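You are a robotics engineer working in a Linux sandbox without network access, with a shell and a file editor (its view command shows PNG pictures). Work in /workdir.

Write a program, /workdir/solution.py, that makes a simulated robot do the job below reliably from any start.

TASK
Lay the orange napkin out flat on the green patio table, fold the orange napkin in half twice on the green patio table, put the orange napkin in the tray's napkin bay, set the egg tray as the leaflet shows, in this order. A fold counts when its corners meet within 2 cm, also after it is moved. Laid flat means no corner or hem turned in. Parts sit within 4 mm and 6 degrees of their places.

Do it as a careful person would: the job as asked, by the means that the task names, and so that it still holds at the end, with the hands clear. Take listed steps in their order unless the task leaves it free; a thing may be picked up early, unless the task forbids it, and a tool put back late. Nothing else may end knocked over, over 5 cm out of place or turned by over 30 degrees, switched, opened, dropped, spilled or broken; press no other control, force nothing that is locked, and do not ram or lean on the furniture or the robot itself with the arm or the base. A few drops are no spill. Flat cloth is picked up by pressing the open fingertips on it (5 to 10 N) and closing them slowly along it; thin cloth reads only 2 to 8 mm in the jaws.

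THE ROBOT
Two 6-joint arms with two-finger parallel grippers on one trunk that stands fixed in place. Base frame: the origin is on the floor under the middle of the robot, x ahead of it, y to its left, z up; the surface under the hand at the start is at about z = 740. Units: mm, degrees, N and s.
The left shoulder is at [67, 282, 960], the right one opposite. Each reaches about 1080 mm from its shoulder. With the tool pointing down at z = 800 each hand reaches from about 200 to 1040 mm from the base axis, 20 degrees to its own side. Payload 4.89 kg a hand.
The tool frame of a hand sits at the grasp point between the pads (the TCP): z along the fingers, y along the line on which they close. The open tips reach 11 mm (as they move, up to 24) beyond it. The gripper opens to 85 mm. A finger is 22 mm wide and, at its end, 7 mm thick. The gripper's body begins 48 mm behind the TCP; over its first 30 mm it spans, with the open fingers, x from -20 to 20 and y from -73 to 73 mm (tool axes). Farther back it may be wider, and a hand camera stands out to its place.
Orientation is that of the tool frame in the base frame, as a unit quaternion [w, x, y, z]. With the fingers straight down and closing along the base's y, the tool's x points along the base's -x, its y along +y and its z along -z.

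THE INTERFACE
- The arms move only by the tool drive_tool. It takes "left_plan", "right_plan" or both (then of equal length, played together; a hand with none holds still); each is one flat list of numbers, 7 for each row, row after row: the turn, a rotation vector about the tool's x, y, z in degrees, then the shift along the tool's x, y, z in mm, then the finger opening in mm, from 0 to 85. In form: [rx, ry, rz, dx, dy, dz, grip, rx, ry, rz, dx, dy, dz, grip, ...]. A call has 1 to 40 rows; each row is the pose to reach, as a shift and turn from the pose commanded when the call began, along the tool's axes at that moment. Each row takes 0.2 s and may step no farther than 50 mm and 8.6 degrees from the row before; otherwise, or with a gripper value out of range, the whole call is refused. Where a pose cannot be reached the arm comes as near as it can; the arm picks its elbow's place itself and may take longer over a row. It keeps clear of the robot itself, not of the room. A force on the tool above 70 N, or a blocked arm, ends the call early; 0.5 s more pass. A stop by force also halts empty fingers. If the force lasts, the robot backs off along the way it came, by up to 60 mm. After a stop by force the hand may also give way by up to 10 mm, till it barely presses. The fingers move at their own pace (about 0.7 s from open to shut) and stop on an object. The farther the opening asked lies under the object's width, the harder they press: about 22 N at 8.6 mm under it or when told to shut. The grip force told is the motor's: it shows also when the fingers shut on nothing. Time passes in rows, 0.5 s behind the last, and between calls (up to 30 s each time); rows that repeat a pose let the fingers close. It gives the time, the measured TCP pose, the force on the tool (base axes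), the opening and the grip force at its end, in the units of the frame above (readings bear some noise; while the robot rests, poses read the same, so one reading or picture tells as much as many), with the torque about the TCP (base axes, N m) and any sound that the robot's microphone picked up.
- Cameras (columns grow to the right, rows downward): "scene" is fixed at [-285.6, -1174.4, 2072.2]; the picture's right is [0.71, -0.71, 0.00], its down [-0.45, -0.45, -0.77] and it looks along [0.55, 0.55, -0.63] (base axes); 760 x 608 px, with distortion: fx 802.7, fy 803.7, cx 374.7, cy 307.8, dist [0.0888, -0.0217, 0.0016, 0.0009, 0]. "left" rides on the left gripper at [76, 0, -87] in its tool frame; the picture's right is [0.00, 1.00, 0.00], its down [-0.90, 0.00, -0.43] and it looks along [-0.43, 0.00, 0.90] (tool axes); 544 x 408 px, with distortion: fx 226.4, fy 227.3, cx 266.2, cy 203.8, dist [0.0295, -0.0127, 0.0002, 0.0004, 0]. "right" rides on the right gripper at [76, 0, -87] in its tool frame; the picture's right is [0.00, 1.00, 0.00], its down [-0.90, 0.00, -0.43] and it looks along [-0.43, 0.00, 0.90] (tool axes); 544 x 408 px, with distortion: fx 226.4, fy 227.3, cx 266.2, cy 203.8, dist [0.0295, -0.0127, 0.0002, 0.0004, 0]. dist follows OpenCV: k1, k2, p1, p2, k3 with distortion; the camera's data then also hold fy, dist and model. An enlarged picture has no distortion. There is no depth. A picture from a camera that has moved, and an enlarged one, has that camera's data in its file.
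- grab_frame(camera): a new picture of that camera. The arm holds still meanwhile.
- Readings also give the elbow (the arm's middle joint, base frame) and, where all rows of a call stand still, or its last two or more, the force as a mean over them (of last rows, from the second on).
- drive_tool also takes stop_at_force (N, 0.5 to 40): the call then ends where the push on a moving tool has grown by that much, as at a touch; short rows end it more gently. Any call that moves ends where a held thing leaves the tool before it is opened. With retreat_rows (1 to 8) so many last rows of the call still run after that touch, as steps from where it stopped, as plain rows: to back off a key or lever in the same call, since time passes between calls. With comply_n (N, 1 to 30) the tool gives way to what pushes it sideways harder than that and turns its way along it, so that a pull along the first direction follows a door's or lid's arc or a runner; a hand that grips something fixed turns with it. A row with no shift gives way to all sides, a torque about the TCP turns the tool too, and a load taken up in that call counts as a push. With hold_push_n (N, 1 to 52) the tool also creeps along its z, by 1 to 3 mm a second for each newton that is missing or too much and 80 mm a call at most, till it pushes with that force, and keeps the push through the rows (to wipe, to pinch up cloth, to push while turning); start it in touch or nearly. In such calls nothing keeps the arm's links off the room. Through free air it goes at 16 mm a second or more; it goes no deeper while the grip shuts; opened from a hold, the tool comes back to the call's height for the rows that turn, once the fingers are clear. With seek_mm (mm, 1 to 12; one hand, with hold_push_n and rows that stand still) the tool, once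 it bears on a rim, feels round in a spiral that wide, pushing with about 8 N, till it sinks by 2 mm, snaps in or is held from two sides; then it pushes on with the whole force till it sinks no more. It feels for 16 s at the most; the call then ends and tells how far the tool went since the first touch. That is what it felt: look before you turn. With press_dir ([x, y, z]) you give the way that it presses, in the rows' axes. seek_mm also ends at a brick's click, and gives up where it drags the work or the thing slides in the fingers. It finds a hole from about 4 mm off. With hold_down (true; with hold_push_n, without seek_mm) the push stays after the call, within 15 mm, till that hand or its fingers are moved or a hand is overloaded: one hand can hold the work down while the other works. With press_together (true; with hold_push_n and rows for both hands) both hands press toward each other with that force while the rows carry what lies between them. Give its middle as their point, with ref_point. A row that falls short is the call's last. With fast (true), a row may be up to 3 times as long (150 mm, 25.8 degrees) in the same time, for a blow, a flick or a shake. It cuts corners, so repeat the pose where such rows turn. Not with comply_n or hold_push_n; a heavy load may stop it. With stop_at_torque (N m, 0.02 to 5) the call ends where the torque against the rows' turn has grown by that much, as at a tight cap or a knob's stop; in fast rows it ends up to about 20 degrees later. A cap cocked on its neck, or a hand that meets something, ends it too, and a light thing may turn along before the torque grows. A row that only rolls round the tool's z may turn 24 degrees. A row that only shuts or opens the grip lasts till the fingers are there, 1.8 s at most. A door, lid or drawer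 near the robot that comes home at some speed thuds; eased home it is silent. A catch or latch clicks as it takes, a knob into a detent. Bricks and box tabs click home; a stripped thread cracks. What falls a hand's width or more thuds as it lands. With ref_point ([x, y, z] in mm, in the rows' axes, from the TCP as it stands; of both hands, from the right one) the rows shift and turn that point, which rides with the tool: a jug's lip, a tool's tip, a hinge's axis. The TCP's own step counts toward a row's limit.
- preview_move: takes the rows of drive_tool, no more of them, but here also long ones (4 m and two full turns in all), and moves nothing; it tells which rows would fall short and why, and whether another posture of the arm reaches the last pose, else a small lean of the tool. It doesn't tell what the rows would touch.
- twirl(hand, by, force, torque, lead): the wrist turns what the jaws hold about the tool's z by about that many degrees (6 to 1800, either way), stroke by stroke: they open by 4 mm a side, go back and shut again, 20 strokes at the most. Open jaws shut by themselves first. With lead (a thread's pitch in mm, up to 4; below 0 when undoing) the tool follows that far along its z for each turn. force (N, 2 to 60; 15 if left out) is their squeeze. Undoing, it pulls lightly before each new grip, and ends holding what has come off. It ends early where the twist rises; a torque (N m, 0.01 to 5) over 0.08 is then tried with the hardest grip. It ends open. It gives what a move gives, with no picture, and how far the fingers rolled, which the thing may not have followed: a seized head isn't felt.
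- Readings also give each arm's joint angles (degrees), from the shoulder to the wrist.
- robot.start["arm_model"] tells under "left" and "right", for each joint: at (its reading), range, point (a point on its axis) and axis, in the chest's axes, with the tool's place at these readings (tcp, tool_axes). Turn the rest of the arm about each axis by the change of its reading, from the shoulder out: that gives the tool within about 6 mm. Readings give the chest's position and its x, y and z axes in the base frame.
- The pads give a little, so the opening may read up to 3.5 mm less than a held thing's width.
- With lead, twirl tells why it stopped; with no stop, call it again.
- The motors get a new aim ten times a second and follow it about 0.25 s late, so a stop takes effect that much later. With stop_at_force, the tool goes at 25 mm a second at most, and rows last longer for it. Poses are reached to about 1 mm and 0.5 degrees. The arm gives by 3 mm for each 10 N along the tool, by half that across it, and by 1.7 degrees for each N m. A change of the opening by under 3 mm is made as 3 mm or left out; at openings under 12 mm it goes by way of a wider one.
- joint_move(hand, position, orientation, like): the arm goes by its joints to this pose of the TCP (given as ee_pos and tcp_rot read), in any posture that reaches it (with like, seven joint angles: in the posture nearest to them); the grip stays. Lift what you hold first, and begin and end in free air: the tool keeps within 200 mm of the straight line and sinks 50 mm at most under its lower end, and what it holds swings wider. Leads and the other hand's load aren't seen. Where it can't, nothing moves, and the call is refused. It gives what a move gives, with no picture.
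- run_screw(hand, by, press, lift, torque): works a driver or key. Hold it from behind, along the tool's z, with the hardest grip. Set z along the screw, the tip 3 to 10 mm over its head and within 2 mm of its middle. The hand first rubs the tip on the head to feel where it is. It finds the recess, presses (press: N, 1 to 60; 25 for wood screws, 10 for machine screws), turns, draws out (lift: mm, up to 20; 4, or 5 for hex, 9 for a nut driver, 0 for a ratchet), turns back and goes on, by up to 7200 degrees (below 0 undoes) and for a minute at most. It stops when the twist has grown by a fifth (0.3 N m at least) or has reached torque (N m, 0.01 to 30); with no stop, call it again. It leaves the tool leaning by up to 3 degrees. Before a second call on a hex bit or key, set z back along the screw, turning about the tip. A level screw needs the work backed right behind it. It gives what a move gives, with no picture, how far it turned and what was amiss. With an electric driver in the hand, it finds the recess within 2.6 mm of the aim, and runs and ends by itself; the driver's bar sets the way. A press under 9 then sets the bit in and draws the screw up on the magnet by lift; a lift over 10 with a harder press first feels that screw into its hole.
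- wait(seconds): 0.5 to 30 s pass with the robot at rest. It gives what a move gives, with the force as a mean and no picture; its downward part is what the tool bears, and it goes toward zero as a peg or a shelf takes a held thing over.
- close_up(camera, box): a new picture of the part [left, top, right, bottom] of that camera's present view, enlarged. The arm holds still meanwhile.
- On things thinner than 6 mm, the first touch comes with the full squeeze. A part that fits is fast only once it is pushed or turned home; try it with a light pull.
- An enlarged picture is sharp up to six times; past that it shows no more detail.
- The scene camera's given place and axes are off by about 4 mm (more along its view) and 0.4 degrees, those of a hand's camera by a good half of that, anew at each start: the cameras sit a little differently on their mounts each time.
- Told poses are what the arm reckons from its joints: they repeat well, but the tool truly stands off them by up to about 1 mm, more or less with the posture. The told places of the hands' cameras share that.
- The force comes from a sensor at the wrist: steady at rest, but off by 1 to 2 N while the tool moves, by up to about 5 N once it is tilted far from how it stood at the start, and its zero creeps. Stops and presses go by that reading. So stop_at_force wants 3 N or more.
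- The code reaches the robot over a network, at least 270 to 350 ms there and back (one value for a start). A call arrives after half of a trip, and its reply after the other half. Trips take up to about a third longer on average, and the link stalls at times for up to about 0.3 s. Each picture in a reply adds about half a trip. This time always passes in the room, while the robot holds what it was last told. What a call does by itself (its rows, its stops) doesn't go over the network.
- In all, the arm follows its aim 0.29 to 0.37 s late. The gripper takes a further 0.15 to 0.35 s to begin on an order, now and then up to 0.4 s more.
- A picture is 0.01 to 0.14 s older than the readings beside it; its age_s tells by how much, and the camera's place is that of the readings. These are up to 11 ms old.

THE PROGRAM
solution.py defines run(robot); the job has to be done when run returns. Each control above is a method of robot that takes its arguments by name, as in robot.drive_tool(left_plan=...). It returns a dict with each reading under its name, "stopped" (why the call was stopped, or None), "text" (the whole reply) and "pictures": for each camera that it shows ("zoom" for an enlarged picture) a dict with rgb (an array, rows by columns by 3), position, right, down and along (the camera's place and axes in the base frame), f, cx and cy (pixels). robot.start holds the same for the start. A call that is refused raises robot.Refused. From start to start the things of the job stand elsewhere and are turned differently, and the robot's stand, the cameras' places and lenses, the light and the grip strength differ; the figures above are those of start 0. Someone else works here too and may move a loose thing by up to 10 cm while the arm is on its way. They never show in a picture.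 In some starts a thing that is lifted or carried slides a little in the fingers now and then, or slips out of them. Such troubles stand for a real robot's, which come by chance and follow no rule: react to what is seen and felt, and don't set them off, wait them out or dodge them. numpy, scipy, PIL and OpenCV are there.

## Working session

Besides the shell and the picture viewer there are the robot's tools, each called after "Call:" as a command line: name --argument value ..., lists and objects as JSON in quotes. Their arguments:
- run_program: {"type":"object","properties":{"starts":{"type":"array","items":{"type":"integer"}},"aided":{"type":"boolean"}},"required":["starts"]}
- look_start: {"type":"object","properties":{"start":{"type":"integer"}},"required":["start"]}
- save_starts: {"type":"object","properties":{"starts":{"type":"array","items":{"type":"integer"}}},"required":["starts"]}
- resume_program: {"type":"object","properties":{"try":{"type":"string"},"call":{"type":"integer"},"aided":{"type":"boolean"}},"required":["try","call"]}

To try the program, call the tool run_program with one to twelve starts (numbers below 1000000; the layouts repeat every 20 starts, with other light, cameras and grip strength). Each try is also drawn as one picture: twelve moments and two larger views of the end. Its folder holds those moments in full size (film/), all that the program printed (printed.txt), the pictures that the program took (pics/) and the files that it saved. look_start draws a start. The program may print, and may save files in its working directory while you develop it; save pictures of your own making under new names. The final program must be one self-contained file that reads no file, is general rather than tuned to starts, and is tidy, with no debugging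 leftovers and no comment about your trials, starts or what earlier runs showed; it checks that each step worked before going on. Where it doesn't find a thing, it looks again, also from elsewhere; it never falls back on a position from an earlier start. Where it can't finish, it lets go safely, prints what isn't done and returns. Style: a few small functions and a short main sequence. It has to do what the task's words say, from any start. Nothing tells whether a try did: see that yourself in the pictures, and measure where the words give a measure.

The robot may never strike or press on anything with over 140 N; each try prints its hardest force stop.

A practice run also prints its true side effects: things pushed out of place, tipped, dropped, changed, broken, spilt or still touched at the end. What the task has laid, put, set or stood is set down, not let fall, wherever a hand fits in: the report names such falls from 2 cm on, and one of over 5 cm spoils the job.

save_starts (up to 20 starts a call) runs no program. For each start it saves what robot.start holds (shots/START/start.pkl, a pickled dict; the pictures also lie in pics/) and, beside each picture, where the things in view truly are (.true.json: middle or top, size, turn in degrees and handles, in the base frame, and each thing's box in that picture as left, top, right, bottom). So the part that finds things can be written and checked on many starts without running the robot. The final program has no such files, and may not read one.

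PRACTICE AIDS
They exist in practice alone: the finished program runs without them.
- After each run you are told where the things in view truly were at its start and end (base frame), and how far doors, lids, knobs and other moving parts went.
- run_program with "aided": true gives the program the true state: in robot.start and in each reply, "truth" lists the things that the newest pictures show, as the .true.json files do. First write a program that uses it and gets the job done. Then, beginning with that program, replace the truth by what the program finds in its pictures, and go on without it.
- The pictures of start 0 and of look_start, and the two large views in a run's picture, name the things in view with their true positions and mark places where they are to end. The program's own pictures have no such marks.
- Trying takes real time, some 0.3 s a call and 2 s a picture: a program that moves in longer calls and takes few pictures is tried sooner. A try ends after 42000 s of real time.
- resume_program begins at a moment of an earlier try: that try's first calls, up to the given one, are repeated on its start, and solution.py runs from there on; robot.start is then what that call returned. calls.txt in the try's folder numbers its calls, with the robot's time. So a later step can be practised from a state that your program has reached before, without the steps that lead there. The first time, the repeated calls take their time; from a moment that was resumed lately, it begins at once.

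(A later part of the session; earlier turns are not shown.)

```bash
cd /workdir; cat src/b_site.py src/c_cloth.py
```

```text
# ---------------------------------------------------------------- the table and the tray

TRAY_HALF, BAY_HALF = np.array([173.0, 112.0]), 103.0
TRAY_RIM_Z, INSERT_Z, TRAY_FLOOR_Z = 766.0, 758.0, 746.0
LOOK_Z = 890.0
COLOURS = {  # the height at which a colour mostly shows, the least width of a part of it, and its test
    "blue": (782, 26, lambda m: m.blue - m.red > 0.25),
    "pale": (776, 24, lambda m: (m.red > 0.08) & (m.red < 0.33) & (m.blue > 0.0) & (m.light > -0.03)),
    "dark": (786, 14, lambda m: (m.red > 0.09) & (m.red < 0.3) & (m.blue > 0.06) & (m.light < -0.08)),
    "ochre": (768, 26, lambda m: (m.red - m.blue > 0.4) & (m.red < 0.6) & (m.blue < -0.12)
              | (m.red > 0.12) & (m.red < 0.4) & (m.blue < -0.02) & (m.light > 0.12) | (m.red > 0.3) & (m.light < -0.9)),
}


class Tray:
    """The tray's middle and axes: the first points from the holes to the bay, the second to the left."""

    def __init__(self, point, turn, offset):
        self.axes = np.array([direction(turn), direction(turn + 90)])
        self.middle = point - np.asarray(offset) @ self.axes
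        self.bay = self.spot((61, 0))

    def spot(self, offset):
        return self.middle + np.asarray(offset) @ self.axes

    def covers(self, xy, margin=0):
        return (np.abs((xy - self.middle) @ self.axes.T) < TRAY_HALF + margin).all(-1)


class Thing:
    """Something small that stands about, as far as an overview tells."""

    def __init__(self, colour, xy):
        self.colour, self.xy, self.floor, self.top = colour, xy, TABLE_Z, TABLE_Z + 57
        self.kind, self.placed, self.likeness = None, False, {}


class Site:
    """What is known of the table: its front edge, the tray, the lane and the spot for the napkin, and the things beside it."""

    def __init__(self, arms):
        self.things = []
        self.tray, self.front = find_tray(arms)
        self.lane = self.tray.middle[1] - 328
        self.spread = np.array([0.88 * self.front + 246, self.lane])

    def survey(self, arms, hand, shift=(0, 0)):
        """Look over one hand's part of the table and note anew what stands there."""
        low, high = np.array([[-20, -640], [520, 230]] if hand == RIGHT else [[-20, -330], [520, 600]]) + [self.front, self.lane]
        target = np.array([self.front + 225, self.lane + (-260 if hand == RIGHT else 160)]) + shift
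        arms.bring(hand, look_pose(arms, hand, at(target, TABLE_Z), 560))
        self.note(arms.picture(hand, box_points((low[0], target[1] - 340), (high[0], target[1] + 340))), low, high)

    def note(self, view, low, high):
        self.things = [thing for thing in self.things if thing.placed]
        self.ground = Map(view, low, high, cell=2.0)
        free = morph(self.ground.table, cv2.MORPH_CLOSE, 5)
        for thing, outline in things_in(view, low, high, self.tray):
            if all(dist(thing.xy, other.xy) > 30 for other in self.things if other.placed):
                self.things.append(thing)
                free |= morph(self.ground.filled(outline), cv2.MORPH_DILATE, 13) & ~self.tray.covers(self.ground.xy)
        self.distance = 2 * cv2.distanceTransform(np.pad(morph(free, cv2.MORPH_CLOSE, 5), 1).astype(np.uint8), cv2.DIST_L2, 5)[1:-1, 1:-1]

    def room(self, xy, but=None):
        """How far a point of the table is from whatever else is there."""
        row, column = np.clip((xy - self.ground.low) / 2, 0, np.array(self.distance.shape) - 1).astype(int)
        return min([self.distance[row, column]] + [dist(xy, thing.xy) - 24 for thing in self.things if thing is not but])

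    def highest(self, xy, but):
        """The top of the highest thing near a point."""
        return max([TRAY_RIM_Z] + [thing.top for thing in self.things if thing is not but and dist(xy, thing.xy) < 95])

    def free_spot(self, thing, near, room, allowed):
        """The allowed spot with so much room that lies nearest to a point; failing that, a tighter one."""
        spots = [xy for xy in self.ground.xy[::7, ::7].reshape(-1, 2) if allowed(xy)]
        if not spots:
            raise Unfinished("there is no room on the table")
        return min(spots, key=lambda xy: dist(xy, near) + 25 * max(0, room - self.room(xy, thing)))


def things_in(view, low, high, tray):
    """The small coloured things that a view shows on the table or in the tray, each with its outline on the table."""
    for colour, (z, least, test) in COLOURS.items():
        plan = Map(view, low, high, z, 1.5)
        over_table, bare = onto(view, at(plan.xy, z), TABLE_Z)[..., 0] > low[0] + 26, plan.table | (plan.red - plan.blue > 0.85) & (colour != "ochre")
        for outline in plan.pieces(morph(test(plan), cv2.MORPH_OPEN, 5), least):
            middle, short, long, _ = box_of(outline)
            if long > 85 or short < least or not low[0] + 32 < middle[0] < high[0] - 42:
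                continue
            inside = plan.filled(outline)
            ring = morph(inside, cv2.MORPH_DILATE, 15) & ~morph(inside, cv2.MORPH_DILATE, 7) & over_table
            if bare[ring].sum() > max(0.45 * ring.sum(), 100) or (tray.covers(middle, -10) and colour != "ochre"):
                thing, hollow = Thing(colour, middle), (plan.light[inside] < -0.7).mean()
                thing.likeness = {"egg": short - 37, "salt": 37 - short, "honey": hollow - 0.05, "lid": 0.05 - hollow}
                yield thing, onto(view, at(outline, z), TABLE_Z)


def tray_in(view):
    """The tray, found by its dark insert, or None."""
    plan = Map(view, (200, -150), (1100, 750), INSERT_Z, 1.5)
    insert = morph((plan.red > 0.28) & (plan.blue > -0.07) & (plan.light < 0.05), cv2.MORPH_OPEN, 3)
    for outline in plan.blobs(morph(insert, cv2.MORPH_CLOSE, 3), 11000):
        middle, short, long, turn = box_of(outline)
        if abs(short - 122) < 22 and abs(long - 206) < 22:
            return Tray(middle, turn % 180 - 90, (-103, 0))
    return None


def find_tray(arms):
    """The tray, from afar and then from near by, and the x of the table's front edge."""
    for target in ((530, 320), (700, 320), (480, 200), (620, 480)):
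        arms.bring(LEFT, look_pose(arms, LEFT, at(target, TABLE_Z), 580))
        tray = tray_in(arms.picture(LEFT))
        if tray:
            arms.go(LEFT, *look_pose(arms, LEFT, at(tray.spot((-130, 0)), TABLE_Z), 360))
            view = arms.picture(LEFT)
            tray = tray_in(view) or tray
            ground = Map(view, tray.middle - [400, 330], tray.middle - [150, 120])
            rows = morph(ground.table, cv2.MORPH_CLOSE, 9).mean(1) > 0.3
            return tray, ground.xy[np.flatnonzero(~rows).max(initial=0), 0, 0] + 4
    raise Unfinished("the tray is not to be seen")


def feel_front(arms, site):
    """Note where exactly the table's front edge is, by a light touch with the side of the shut fingers."""
    def pose(back, height):
        return {RIGHT: by_tip(np.array([site.front - back, site.lane - 100, TABLE_Z + height]), tool(), 0)}
    arms.move({**pose(26, 160), LEFT: park_pose(LEFT)}, pose(26, -14))
    if arms.move(pose(0, -14), step=2, stop_at_force=3):
        log('   front', site.front, arms.position(RIGHT)[0] + 11)
        site.front = arms.position(RIGHT)[0] + 11
    arms.move(pose(26, -14), pose(26, 160), {RIGHT: park_pose(RIGHT)})


def look_down(arms, hand, xy, yaw):
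    """An enlarged picture from straight above a point, or from as nearly above it as the arm reaches."""
    rotation = tool(yaw)
    position = at(xy - rotation.apply(arms.mount[hand]["position"] - arms.mount_error[hand])[:2], LOOK_Z)
    while spare_reach(hand, position) < 12:
        position -= 10 * at(unit((position - arm_base(hand))[:2]), 0)
    arms.bring(hand, (position, rotation, None if arms.holds(hand) else OPEN))
    return arms.picture(hand, box_points(xy - 55, xy + 55, TABLE_Z + 35))


def calibrate(arms, hand, measure):
    """Measure one spot with the hand turned both ways: half the difference is the camera's offset on its mount."""
    first, second = measure(90), measure(-90)
    if first is None or second is None or dist(first, second) > 16:
        return False
    arms.mount_error[hand] += tool(90).inv().apply(at((first - second) / 2, 0))
    return True


# ---------------------------------------------------------------- seeing and holding the napkin

NAPKIN = 315.0
HALF = NAPKIN / 2
PINCHES = {1: (28, 0.0, 7), 2: (29, 1.7, 12), 4: (36, 2.1, 14)}  # layers: bite, drop of the outer fingertip, push
CHECK = NAPKIN / 8
INSET = 16.0
SIGNS = tuple(itertools.product((-1, 1), repeat=2))
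# After each fold: the outline's size, the corners with a hem on top, how blunt each corner may be, how far inside the hem may end.
STAGES = (((318, 318), SIGNS, 11, (-15, 15)),
          ((162, 321), SIGNS[2:], 12, (-15, 14)),
          ((162, 162), SIGNS[2:3], 14, (-12, 14)),
          ((162, 162), SIGNS[:1], 14, (-12, 14)))


def cloth_in(plan, site):
    """Where a map shows the napkin. Its paler hem counts only where it can't be the tray's wood or the floor."""
    orange = morph((plan.red > 0.55) & (plan.red - plan.blue > 0.85) & plan.seen, cv2.MORPH_OPEN, 5)
    hem = (plan.red - plan.blue > 0.42) & morph(orange, cv2.MORPH_DILATE, 25) & ~site.tray.covers(plan.xy, 6) & (plan.xy[..., 0] > site.front + 4)
    return morph(morph(orange | hem, cv2.MORPH_CLOSE, 11), cv2.MORPH_ERODE, 3) & plan.seen


def napkin_in(plan, site):
    """The napkin on a map, or None."""
    outlines = plan.blobs(cloth_in(plan, site), 6000)
    if not outlines:
        return None
    outline = max(outlines, key=area)
    return Sheet(plan, outline if cv2.contourArea(outline.astype(np.float32), True) > 0 else outline[::-1])


def see_napkin(arms, site):
    """The napkin from above. The right hand looks while the left one holds the napkin."""
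    low, high = np.array([site.front - 60, site.lane - 260]), np.array([site.front + 450, site.lane + 220])
    busy = arms.holds(LEFT)
    for hand, height, wider in ((RIGHT, 520, 0), (RIGHT, 600, 150)) if busy else ((LEFT, 520, 0), (RIGHT, 560, 150), (LEFT, 600, 300)):
        pose = look_pose(arms, hand, at((low + high) / 2 - [40 * busy, 70 * busy], TABLE_Z), height)
        arms.move({hand: pose}) if busy else arms.bring(hand, pose)
        view = arms.picture(hand, box_points(low - wider, high + wider))
        sheet = napkin_in(Map(view, low - [35, 70 + wider], high + [70, 110 + wider]), site)
        if sheet:
            return sheet
    raise Unfinished("the napkin is not to be seen")


def turning(points):
    edges = np.roll(points, -1, 0) - points
    angles = np.degrees(np.arctan2(edges[:, 1], edges[:, 0]))
    return wrapped(angles - np.roll(angles, 1))


class Corner:
    """A corner of an outline: its point, and the directions and lengths of the edges that leave it."""

    def __init__(self, points, i):
        self.point = points[i]
        ends = [points[i - 1], points[(i + 1) % len(points)]]
        self.edges = [unit(end - self.point) for end in ends]
        self.lengths = [dist(end, self.point) for end in ends]
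        self.angle = 180 - turning(points)[i]
        self.out = unit(self.normal(0) + self.normal(1))
        self.square = math.exp(-((self.angle - 90) / 18) ** 2) * min(1, min(self.lengths) / 60)

    def normal(self, k):
        """The outward normal of edge k."""
        return across(self.edges[k]) * (-1 if k else 1)

    def on_edge(self, k, distance):
        return self.point + distance * self.edges[k], self.normal(k)


def corners_of(outline):
    """The outline's outward corners, without those at which it hardly bends."""
    points = cv2.approxPolyDP(outline.astype(np.float32), 4.0, True)[:, 0].astype(float)
    while len(points) > 4 and np.abs(turning(points)).min() < 20:
        points = np.delete(points, np.abs(turning(points)).argmin(), 0)
    return [corner for corner in (Corner(points, i) for i in range(len(points))) if corner.angle < 165]


class Sheet:
    """The napkin's anticlockwise outline on a map, taken as a rectangle with axes, sizes and corners, keyed by their signs."""

    def __init__(self, plan, outline):
        ahead = direction((box_of(outline)[3] + 45) % 90 - 45)
        self.plan, self.outline, self.axes = plan, outline, np.array([ahead, across(ahead)])
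        local = outline @ self.axes.T
        low, high = local.min(0), local.max(0)
        self.size, self.middle, self.area = high - low, (low + high) / 2 @ self.axes, area(outline)
        hull = cv2.convexHull(outline.astype(np.float32))
        self.dent, self.dent_at = max((cv2.pointPolygonTest(hull, tuple(point), True), tuple(point)) for point in outline[::4])
        self.corners, self.blunt, self.gap = {}, {}, 0.0
        for signs in SIGNS:
            gaps = np.linalg.norm(local - np.where(np.array(signs) > 0, high, low), axis=1)
            corner = (local[gaps < gaps.min() + 35] * signs).max(0) * signs
            self.corners[signs] = corner @ self.axes
            self.gap = max(self.gap, gaps.min())
            self.blunt[signs] = np.linalg.norm(local - corner, axis=1).min()
        log('   sheet', rnd(self.size), 'area', round(self.area / NAPKIN ** 2, 3), 'gap', round(self.gap), 'blunt', rnd([*self.blunt.values()]), 'turn', round(heading(ahead)), [rnd(c) for c in self.corners.values()])

    def measures(self, size, within):
        """Whether it is a whole rectangle of this size."""
        off = max(*np.abs(self.size - size), self.gap / 2, 0.75 * max(self.blunt.values()))
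        return off < within and self.area > np.prod(np.array(size) - 0.7 * within)

    def checks(self, signs, corner=None):
        """How far inside a corner the top layer ends along each axis, going by its checks, and how regular these are."""
        steps = np.arange(20.0, 99.0)
        xy = (self.corners[signs] if corner is None else corner) - np.stack(np.meshgrid(steps, steps, indexing="ij"), -1) * signs @ self.axes
        red = cv2.remap(self.plan.red, ((xy - self.plan.low) / self.plan.cell)[..., ::-1].astype(np.float32), None, cv2.INTER_LINEAR)
        pale = np.clip(np.median(red) - red, 0, 0.3)
        pale = (pale - pale.mean()) / max(pale.std(), 1e-3)
        waves = [max(((lines * np.exp(2j * np.pi * (steps[:, None] - slant * steps) / CHECK)).mean()
                      for slant in np.linspace(-0.2, 0.2, 21)), key=abs) for lines in (pale, pale.T)]
        return np.angle(waves) / (2 * np.pi) * CHECK, np.abs(waves).min()

    def side(self, sign):
        """The near and the far end of the top layer's left or right side, as they would lie if they were quite flat."""
        far = self.corners[1, sign] - self.checks((1, sign))[0] * (1, sign) @ self.axes
        near = far - NAPKIN * self.axes[0]
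        return near - self.checks((-1, sign), near)[0][1] * sign * self.axes[1], far

    def neat(self, folds, slack=0):
        """Whether it lies smooth after so many folds, with nothing turned in and the top layer's corners on the others."""
        size, tops, bluntest, (least, most) = STAGES[folds]
        checks = {signs: self.checks(signs) for signs in self.corners}
        short = (np.array([checks[signs][0] for signs in tops]) - least) % CHECK + least
        log('   neat', folds, 'dent', round(self.dent), 'short', rnd(short), 'sc', rnd([100 * c[1] for c in checks.values()]))
        faults = (np.abs(self.size - size).max() - 8, (self.size - short.min(0) - size).max() - 13,
                  self.dent - 10 - 2 * folds, max(self.blunt.values()) - bluntest, short.max() - most, -short.min() - 10)
        return max(faults) < slack and min(regular for _, regular in checks.values()) > 0.26

    def spot(self, signs, axis, inset=INSET):
        """A point near a corner, on the edge that faces along an axis, and that edge's outward normal."""
        return self.corners[signs] - inset * signs[1 - axis] * self.axes[1 - axis], signs[axis] * self.axes[axis]

    def tip(self, signs):
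        """A corner's tip and the direction in which it points."""
        out = unit(np.array(signs) @ self.axes)
        return self.corners[signs] - 5 * out, out


def pinning(grip, bite, drop, width, height):
    """The pose with the inner fingertip a bite inside the grip's edge, and the outer one lower than it by the drop."""
    point, normal, yaw = grip
    slope = drop / (max(width, 8) + 7)
    tip = at(point - (bite - width / 2) * normal, TABLE_Z + height + abs(slope) * (width / 2 + 7))
    return by_tip(tip, leaning(yaw, -math.degrees(slope) * normal), width, width)


def touch_down(arms, hands, pose):
    """Lower the hands through pose(hand, height) till each touches. Gives the heights."""
    if len(hands) > 1:
        arms.move({h: pose(h, 8) for h in hands}, step=5, stop_at_force=5)
    for hand in hands:
        arms.go(hand, *pose(hand, -6), step=4, stop_at_force=3.5)
    return {h: arms.position(h)[2] - pose(h, 0)[0][2] for h in hands}


def pinch(arms, grips, layers=1, deeper=0):
    """For {hand: (point on the edge, outward normal, yaw)}: pin the cloth with one fingertip and draw the other up to it.
    On several layers the tool is leant till both fingers bear alike: the outer one then catches the lowest layer."""
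    bite, drop, push = np.add(PINCHES[layers], (deeper, 0, 0)).tolist()
    opening = bite + 8

    def pose(hand, height, width=opening):
        return pinning(grips[hand], bite, drop, width, height)
    idle = {h: park_pose(h) for h in HANDS if not arms.holds(h)}
    arms.move(*({**idle, **{h: pose(h, height) for h in grips}} for height in (130, 36)), rest=3 * (layers > 1))
    unloaded = {h: arms.load(h) for h in grips}
    floor = touch_down(arms, grips, pose)
    if max(floor.values()) > 16:
        return False
    for hand in [*grips] * 5 if layers > 1 else ():
        arms.play({hand: [pose(hand, floor[hand])] * 6}, hold_push_n=push)
        (force, torque), normal = arms.load(hand) - unloaded[hand], at(grips[hand][1], 0)
        outward = (torque @ np.cross(normal, UP) - 22 * force @ normal) / max(force[2], 3)
        log('   level', round(drop, 2), round(outward), rnd(force, 1))
        if -6 < outward < 13:
            break
        drop += np.clip((4 - outward) / 40, -0.7, 0.7)
        floor[hand] = arms.position(hand)[2] - pose(hand, 0)[0][2]
    widths = [*np.linspace(opening, 0, 9 if layers == 1 else 13)[1:], 0]
    arms.play({h: [pose(h, floor[h], w) for w in widths] for h in grips}, hold_push_n=push)
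    arms.move({h: (arms.position(h) + 1.5 * UP, None, None) for h in grips}, rest=2)
    return all(map(arms.holds, grips))


def stroke(arms, spots, span=54):
    """For {hand: (point on the edge, outward normal)}: pin the cloth with one fingertip and sweep the other out to that edge.
    What is turned up lies down, and no layer is dragged along."""
    def pose(hand, height, width=14):
        return pinning((*spots[hand], closing_yaw(spots[hand][1], -75 * SIDE[hand])), span, -1.0, width, height)
    arms.move({**{h: park_pose(h) for h in HANDS}, **{h: pose(h, 130) for h in spots}}, {h: pose(h, 30) for h in spots})
    floor = touch_down(arms, spots, pose)
    widths = [14, 14, *range(14, span - 3, 4), span - 3, span - 3]
    arms.play({h: [pose(h, floor[h], w) for w in widths] for h in spots}, hold_push_n=6)
    arms.move({h: (arms.position(h) + 130 * UP, None, None) for h in spots})


def let_go(arms, site):
    """Free the hands. What still hangs from them is first laid down on the table."""
    def release(hands):
        if hands:
            low = {h: (at(arms.position(h), min(arms.position(h)[2], TABLE_Z + 80)) if arms.holds(h) else None, None, None) for h in hands}
            high = {h: (at(arms.position(h), max(arms.position(h)[2], LOOK_Z)), None, None) for h in hands}
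            arms.move(low, {h: (None, None, 40) for h in hands}, high, step=30)
            arms.move({h: park_pose(h) for h in hands})
    hanging = [h for h in HANDS if arms.holds(h) and arms.position(h)[2] > TABLE_Z + 170]
    release([h for h in HANDS if h not in hanging and arms.grip[h] < 50])
    if hanging:
        arms.move(*({h: (np.array([site.front + x, site.lane + 130 * SIDE[h] * (len(hanging) - 1), z]), None, None) for h in hanging}
                    for x, z in ((110, 1130), (130, 1000), (270, TABLE_Z + 50))), step=30)
    release(hanging)


# ---------------------------------------------------------------- laying the napkin flat

def take_corner(arms, site, outline, hint, missed):
    """With the left hand, pinch the tip of the napkin that looks most like one of its own corners. Notes a miss."""
    def handy(corner):
        free = not site.tray.covers(corner.point, 30) or np.abs(site.tray.axes @ (corner.point - site.tray.bay)).max() < BAY_HALF - 15
        return free and spare_reach(LEFT, at(corner.point, 880)) > 5 and corner.point[0] > site.front + 5

    def merit(corner):
        near = 0 if hint is None else 1.5 * math.exp(-dist(corner.point, hint) / 30)
        tried = sum(dist(corner.point, point) < 25 for point in missed)
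        return corner.square + near - 0.6 * tried + (180 - corner.angle + dist(corner.point, outline.mean(0))) / 300
    corner = max(filter(handy, corners_of(outline)), key=merit, default=None)
    point, out = (corner.point, corner.out) if corner else (outline.mean(0) + [0, 14], direction(90))
    taken = pinch(arms, {LEFT: (point, out, closing_yaw(out, 0))}, deeper=min(12 * len(missed), 24))
    missed.append(point)
    return taken


def tail_of(outline):
    """The outline's corner farthest to the right. Where its tip is curled, the corner that its flanks would form."""
    corner = min(corners_of(outline), key=lambda c: c.point[1])
    tip = outline[outline[:, 1] < outline[:, 1].min() + 8].mean(0)
    ring = np.roll(outline, -np.linalg.norm(outline - tip, axis=1).argmin(), 0)
    (a, b), (c, d) = ([side[np.argmax(np.linalg.norm(side - ring[0], axis=1) > r)] for r in (40, 85)] for side in (ring[::-1], ring))
    onward = np.linalg.lstsq(np.array([a - b, d - c]).T, c - a, rcond=None)[0][0]
    return corner if corner.angle < 120 else Corner(np.array([b, a + np.clip(onward, 0, 1.2) * (a - b), d]), 1)


def lay_tail(arms, site, yaw, short=False):
    """Hang the napkin from the left hand and draw it out to the left, so that its farthest corner trails. Gives that corner."""
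    def pose(out, height, lean):
        return {LEFT: by_tip(np.array([site.front + 125, site.lane + out, TABLE_Z + height]), tool(yaw, lean, -90))}
    lift = 250 if site.tray.covers(arms.position(LEFT)[:2]) and arms.position(LEFT)[2] < LOOK_Z else 60
    arms.move({LEFT: (arms.position(LEFT) + lift * UP, None, None), RIGHT: park_pose(RIGHT)}, pose(20, 400, 35), pose(-20, 500, 50), step=35)
    arms.move(pose(-170, 500, 55), step=25, rest=4)
    path = ((-150, 330, 55), (0, 170, 45), (140, 60, 35)) if short else ((-150, 460, 55), (110, 290, 45), (330, 120, 35))
    arms.move(*(pose(*stop) for stop in path), step=25)
    return tail_of(see_napkin(arms, site).outline) if arms.holds(LEFT) else None


def lay_across(arms, site, rotations, span, beyond):
    """Hang the napkin between both hands, draw it taut and drag it over the table's front edge to so far beyond its spot."""
    def poses(x, z, width):
        points = {h: np.array([x, site.lane + SIDE[h] * width / 2, z]) for h in HANDS}
        rise = next(r for r in range(0, 400, 10) if all(spare_reach(h, points[h] + r * UP, rotations[h]) < CRAMPED - 40 for h in HANDS))
        return {h: (points[h] + rise * UP, rotations[h], None) for h in HANDS}
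    front, end = site.front, site.spread[0] + beyond
    arms.move({h: (arms.position(h) + 60 * UP, None, None) for h in HANDS}, poses(front + 110, 1090, span - 25), step=35)
    if not all(map(arms.holds, HANDS)):
        return False
    taut = arms.move(poses(front + 110, 1090, span + 14), step=4, stop_at_force=3)
    span = dist(arms.position(LEFT), arms.position(RIGHT)) - (6 if taut else 10)
    path = ((front - 45, 1085), (front - 45, 960), (front + 20, 840), (front + 90, 815), (end - 60, 800), (end, TABLE_Z + 32))
    return all(map(arms.holds, HANDS)) and not arms.move(*(poses(x, z, span) for x, z in path), step=28) and all(map(arms.holds, HANDS))


def slide_off(arms, hands):
    """Open the hands that hold the far hem low over the table and draw them on, so that the hem falls flat."""
    path = ((0, 0, 0), (30, 0, 6), (36, 25 if len(hands) == 1 else 0, 100))
    arms.move(*({h: (arms.position(h) + shift, None, 30) for h in hands} for shift in path), step=30)


def spread_from_corner(arms, site):
    """With one corner in the left hand, find its neighbour and lay the napkin out by the two. Gives a corner that it saw."""
    for yaw in (0, -125):
        tail = lay_tail(arms, site, yaw)
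        if tail is None:
            return None
        log('   tail', rnd(tail.point), round(tail.angle), rnd(tail.lengths), round(dist(tail.point, arms.position(LEFT))))
        length = dist(tail.point, arms.position(LEFT))
        if length < 260:
            tail = lay_tail(arms, site, yaw, short=True)
            return tail and tail.point
        if abs(tail.angle - 90) < 30 or length < 310:
            break
    if abs(tail.angle - 90) > 30 or length < 335:
        return tail.point
    far = int(tail.edges[1][0] > tail.edges[0][0])
    point, normal = tail.on_edge(far, min(75, tail.lengths[far] - 5))
    helper = closing_yaw(normal, 0)
    if not pinch(arms, {RIGHT: (point, normal, helper)}):
        return tail.point
    if not lay_across(arms, site, {LEFT: tool(yaw, 30, -90), RIGHT: tool(helper, 20, 90)}, 350, 90):
        return None
    slide_off(arms, [RIGHT])
    corner = min(corners_of(see_napkin(arms, site).outline), key=lambda c: c.point[0])
    log('   neighbour', rnd(corner.point), round(corner.angle), rnd(corner.lengths), round(dist(corner.point, arms.position(LEFT))))
    point, normal = corner.on_edge(int(corner.edges[1][1] > corner.edges[0][1]), INSET)
    if not pinch(arms, {RIGHT: (point, normal, closing_yaw(normal, 45))}):
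        return corner.point
    if lay_across(arms, site, {LEFT: tool(-90 if yaw else 90, 30, -90), RIGHT: tool(90)}, 272, 130):
        slide_off(arms, HANDS)
    return None


def near_hem(sheet):
    """The left and the right end of the napkin's near hem if that shows whole, or None."""
    if sheet.measures((NAPKIN - 10, NAPKIN), 32):
        return [sheet.corners[-1, side] + max(0, 1.4 * sheet.blunt[-1, side] - INSET) * sheet.axes[0] for side in (1, -1)]
    near = sorted(corners_of(sheet.outline), key=lambda c: c.point[0])[:2]
    if abs(dist(near[0].point, near[1].point) - NAPKIN) < 14 and min(c.square for c in near) > 0.6:
        return sorted((c.point for c in near), key=lambda point: -point[1])
    return None


def spread_by_hem(arms, site, left, right):
    """Lay the napkin out by the ends of its near hem. That turns it over, and what was tucked under comes on top."""
    along = unit(left - right)
    grips = {h: (end - SIDE[h] * INSET * along, across(along), closing_yaw(across(along), -90 * SIDE[h]))
             for h, end in ((LEFT, left), (RIGHT, right))}
    if pinch(arms, grips) and lay_across(arms, site, {h: tool(-90 * SIDE[h]) for h in HANDS}, 282, 130):
        slide_off(arms, HANDS)


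def smooth(arms, site, sheet):
    """Stroke turned-in side hems and the far hem outward, then what is still blunt or curled. Gives the sheet as it then lies."""
    (ahead, left), lack = sheet.axes, NAPKIN + 3 - sheet.size[1]
    for inset in (NAPKIN - 35, HALF, 20) if lack > 11 else ():
        stroke(arms, {h: (sheet.spot((-1, SIDE[h]), 1, inset)[0] + lack * SIDE[h] * left, SIDE[h] * left) for h in HANDS}, 80)
    stroke(arms, {h: (sheet.spot((-1, SIDE[h]), 0, 13)[0] + NAPKIN * ahead, ahead) for h in HANDS})
    sheet = see_napkin(arms, site)
    spots = [(*sheet.tip(signs), gap) for signs, gap in sheet.blunt.items() if gap > 8]
    if sheet.dent > 7:
        outward = max((*sheet.axes, *-sheet.axes), key=lambda axis: axis @ (sheet.dent_at - sheet.middle))
        spots.append((sheet.dent_at + (sheet.dent + 3) * outward, outward, sheet.dent))
    for point, normal, gap in spots:
        stroke(arms, {LEFT if point[1] > site.lane else RIGHT: (point, normal)}, int(np.clip(2 * gap + 28, 60, 86)))
    return see_napkin(arms, site) if spots else sheet


def unfold(arms, site, sheet, signs):
    """Pinch up the top layer alone near its corner and spread the napkin from there. Gives a corner that it saw."""
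    point, out = sheet.tip(signs)
    inside = 12 + np.clip(sheet.checks(signs)[0].max(), 0, 15)
    return spread_from_corner(arms, site) if pinch(arms, {LEFT: (point - inside * out, out, closing_yaw(out, 0))}) else None


def flatten(arms, site, hint=None):
    """Lay the napkin out flat in its lane, beginning at a corner near the hint. Gives the sheet."""
    missed, turned, smoothed = [], 0, 0
    for _ in range(24):
        let_go(arms, site)
        sheet = see_napkin(arms, site)
        if sheet.measures((NAPKIN - 10, NAPKIN), 28) and dist(sheet.middle, site.spread) < 32:
            sheet, smoothed = smooth(arms, site, sheet), smoothed + 1
            if sheet.neat(0, smoothed // 2):
                return sheet
        hem = near_hem(sheet)
        turned = turned + 1 if hem and turned < 3 else 0
        if turned:
            spread_by_hem(arms, site, *hem)
        elif take_corner(arms, site, sheet.outline, hint, missed):
            hint = spread_from_corner(arms, site)
            if arms.holds(LEFT) or arms.grip[LEFT]:
                missed.clear()
    raise Unfinished("the napkin does not lie flat")
```

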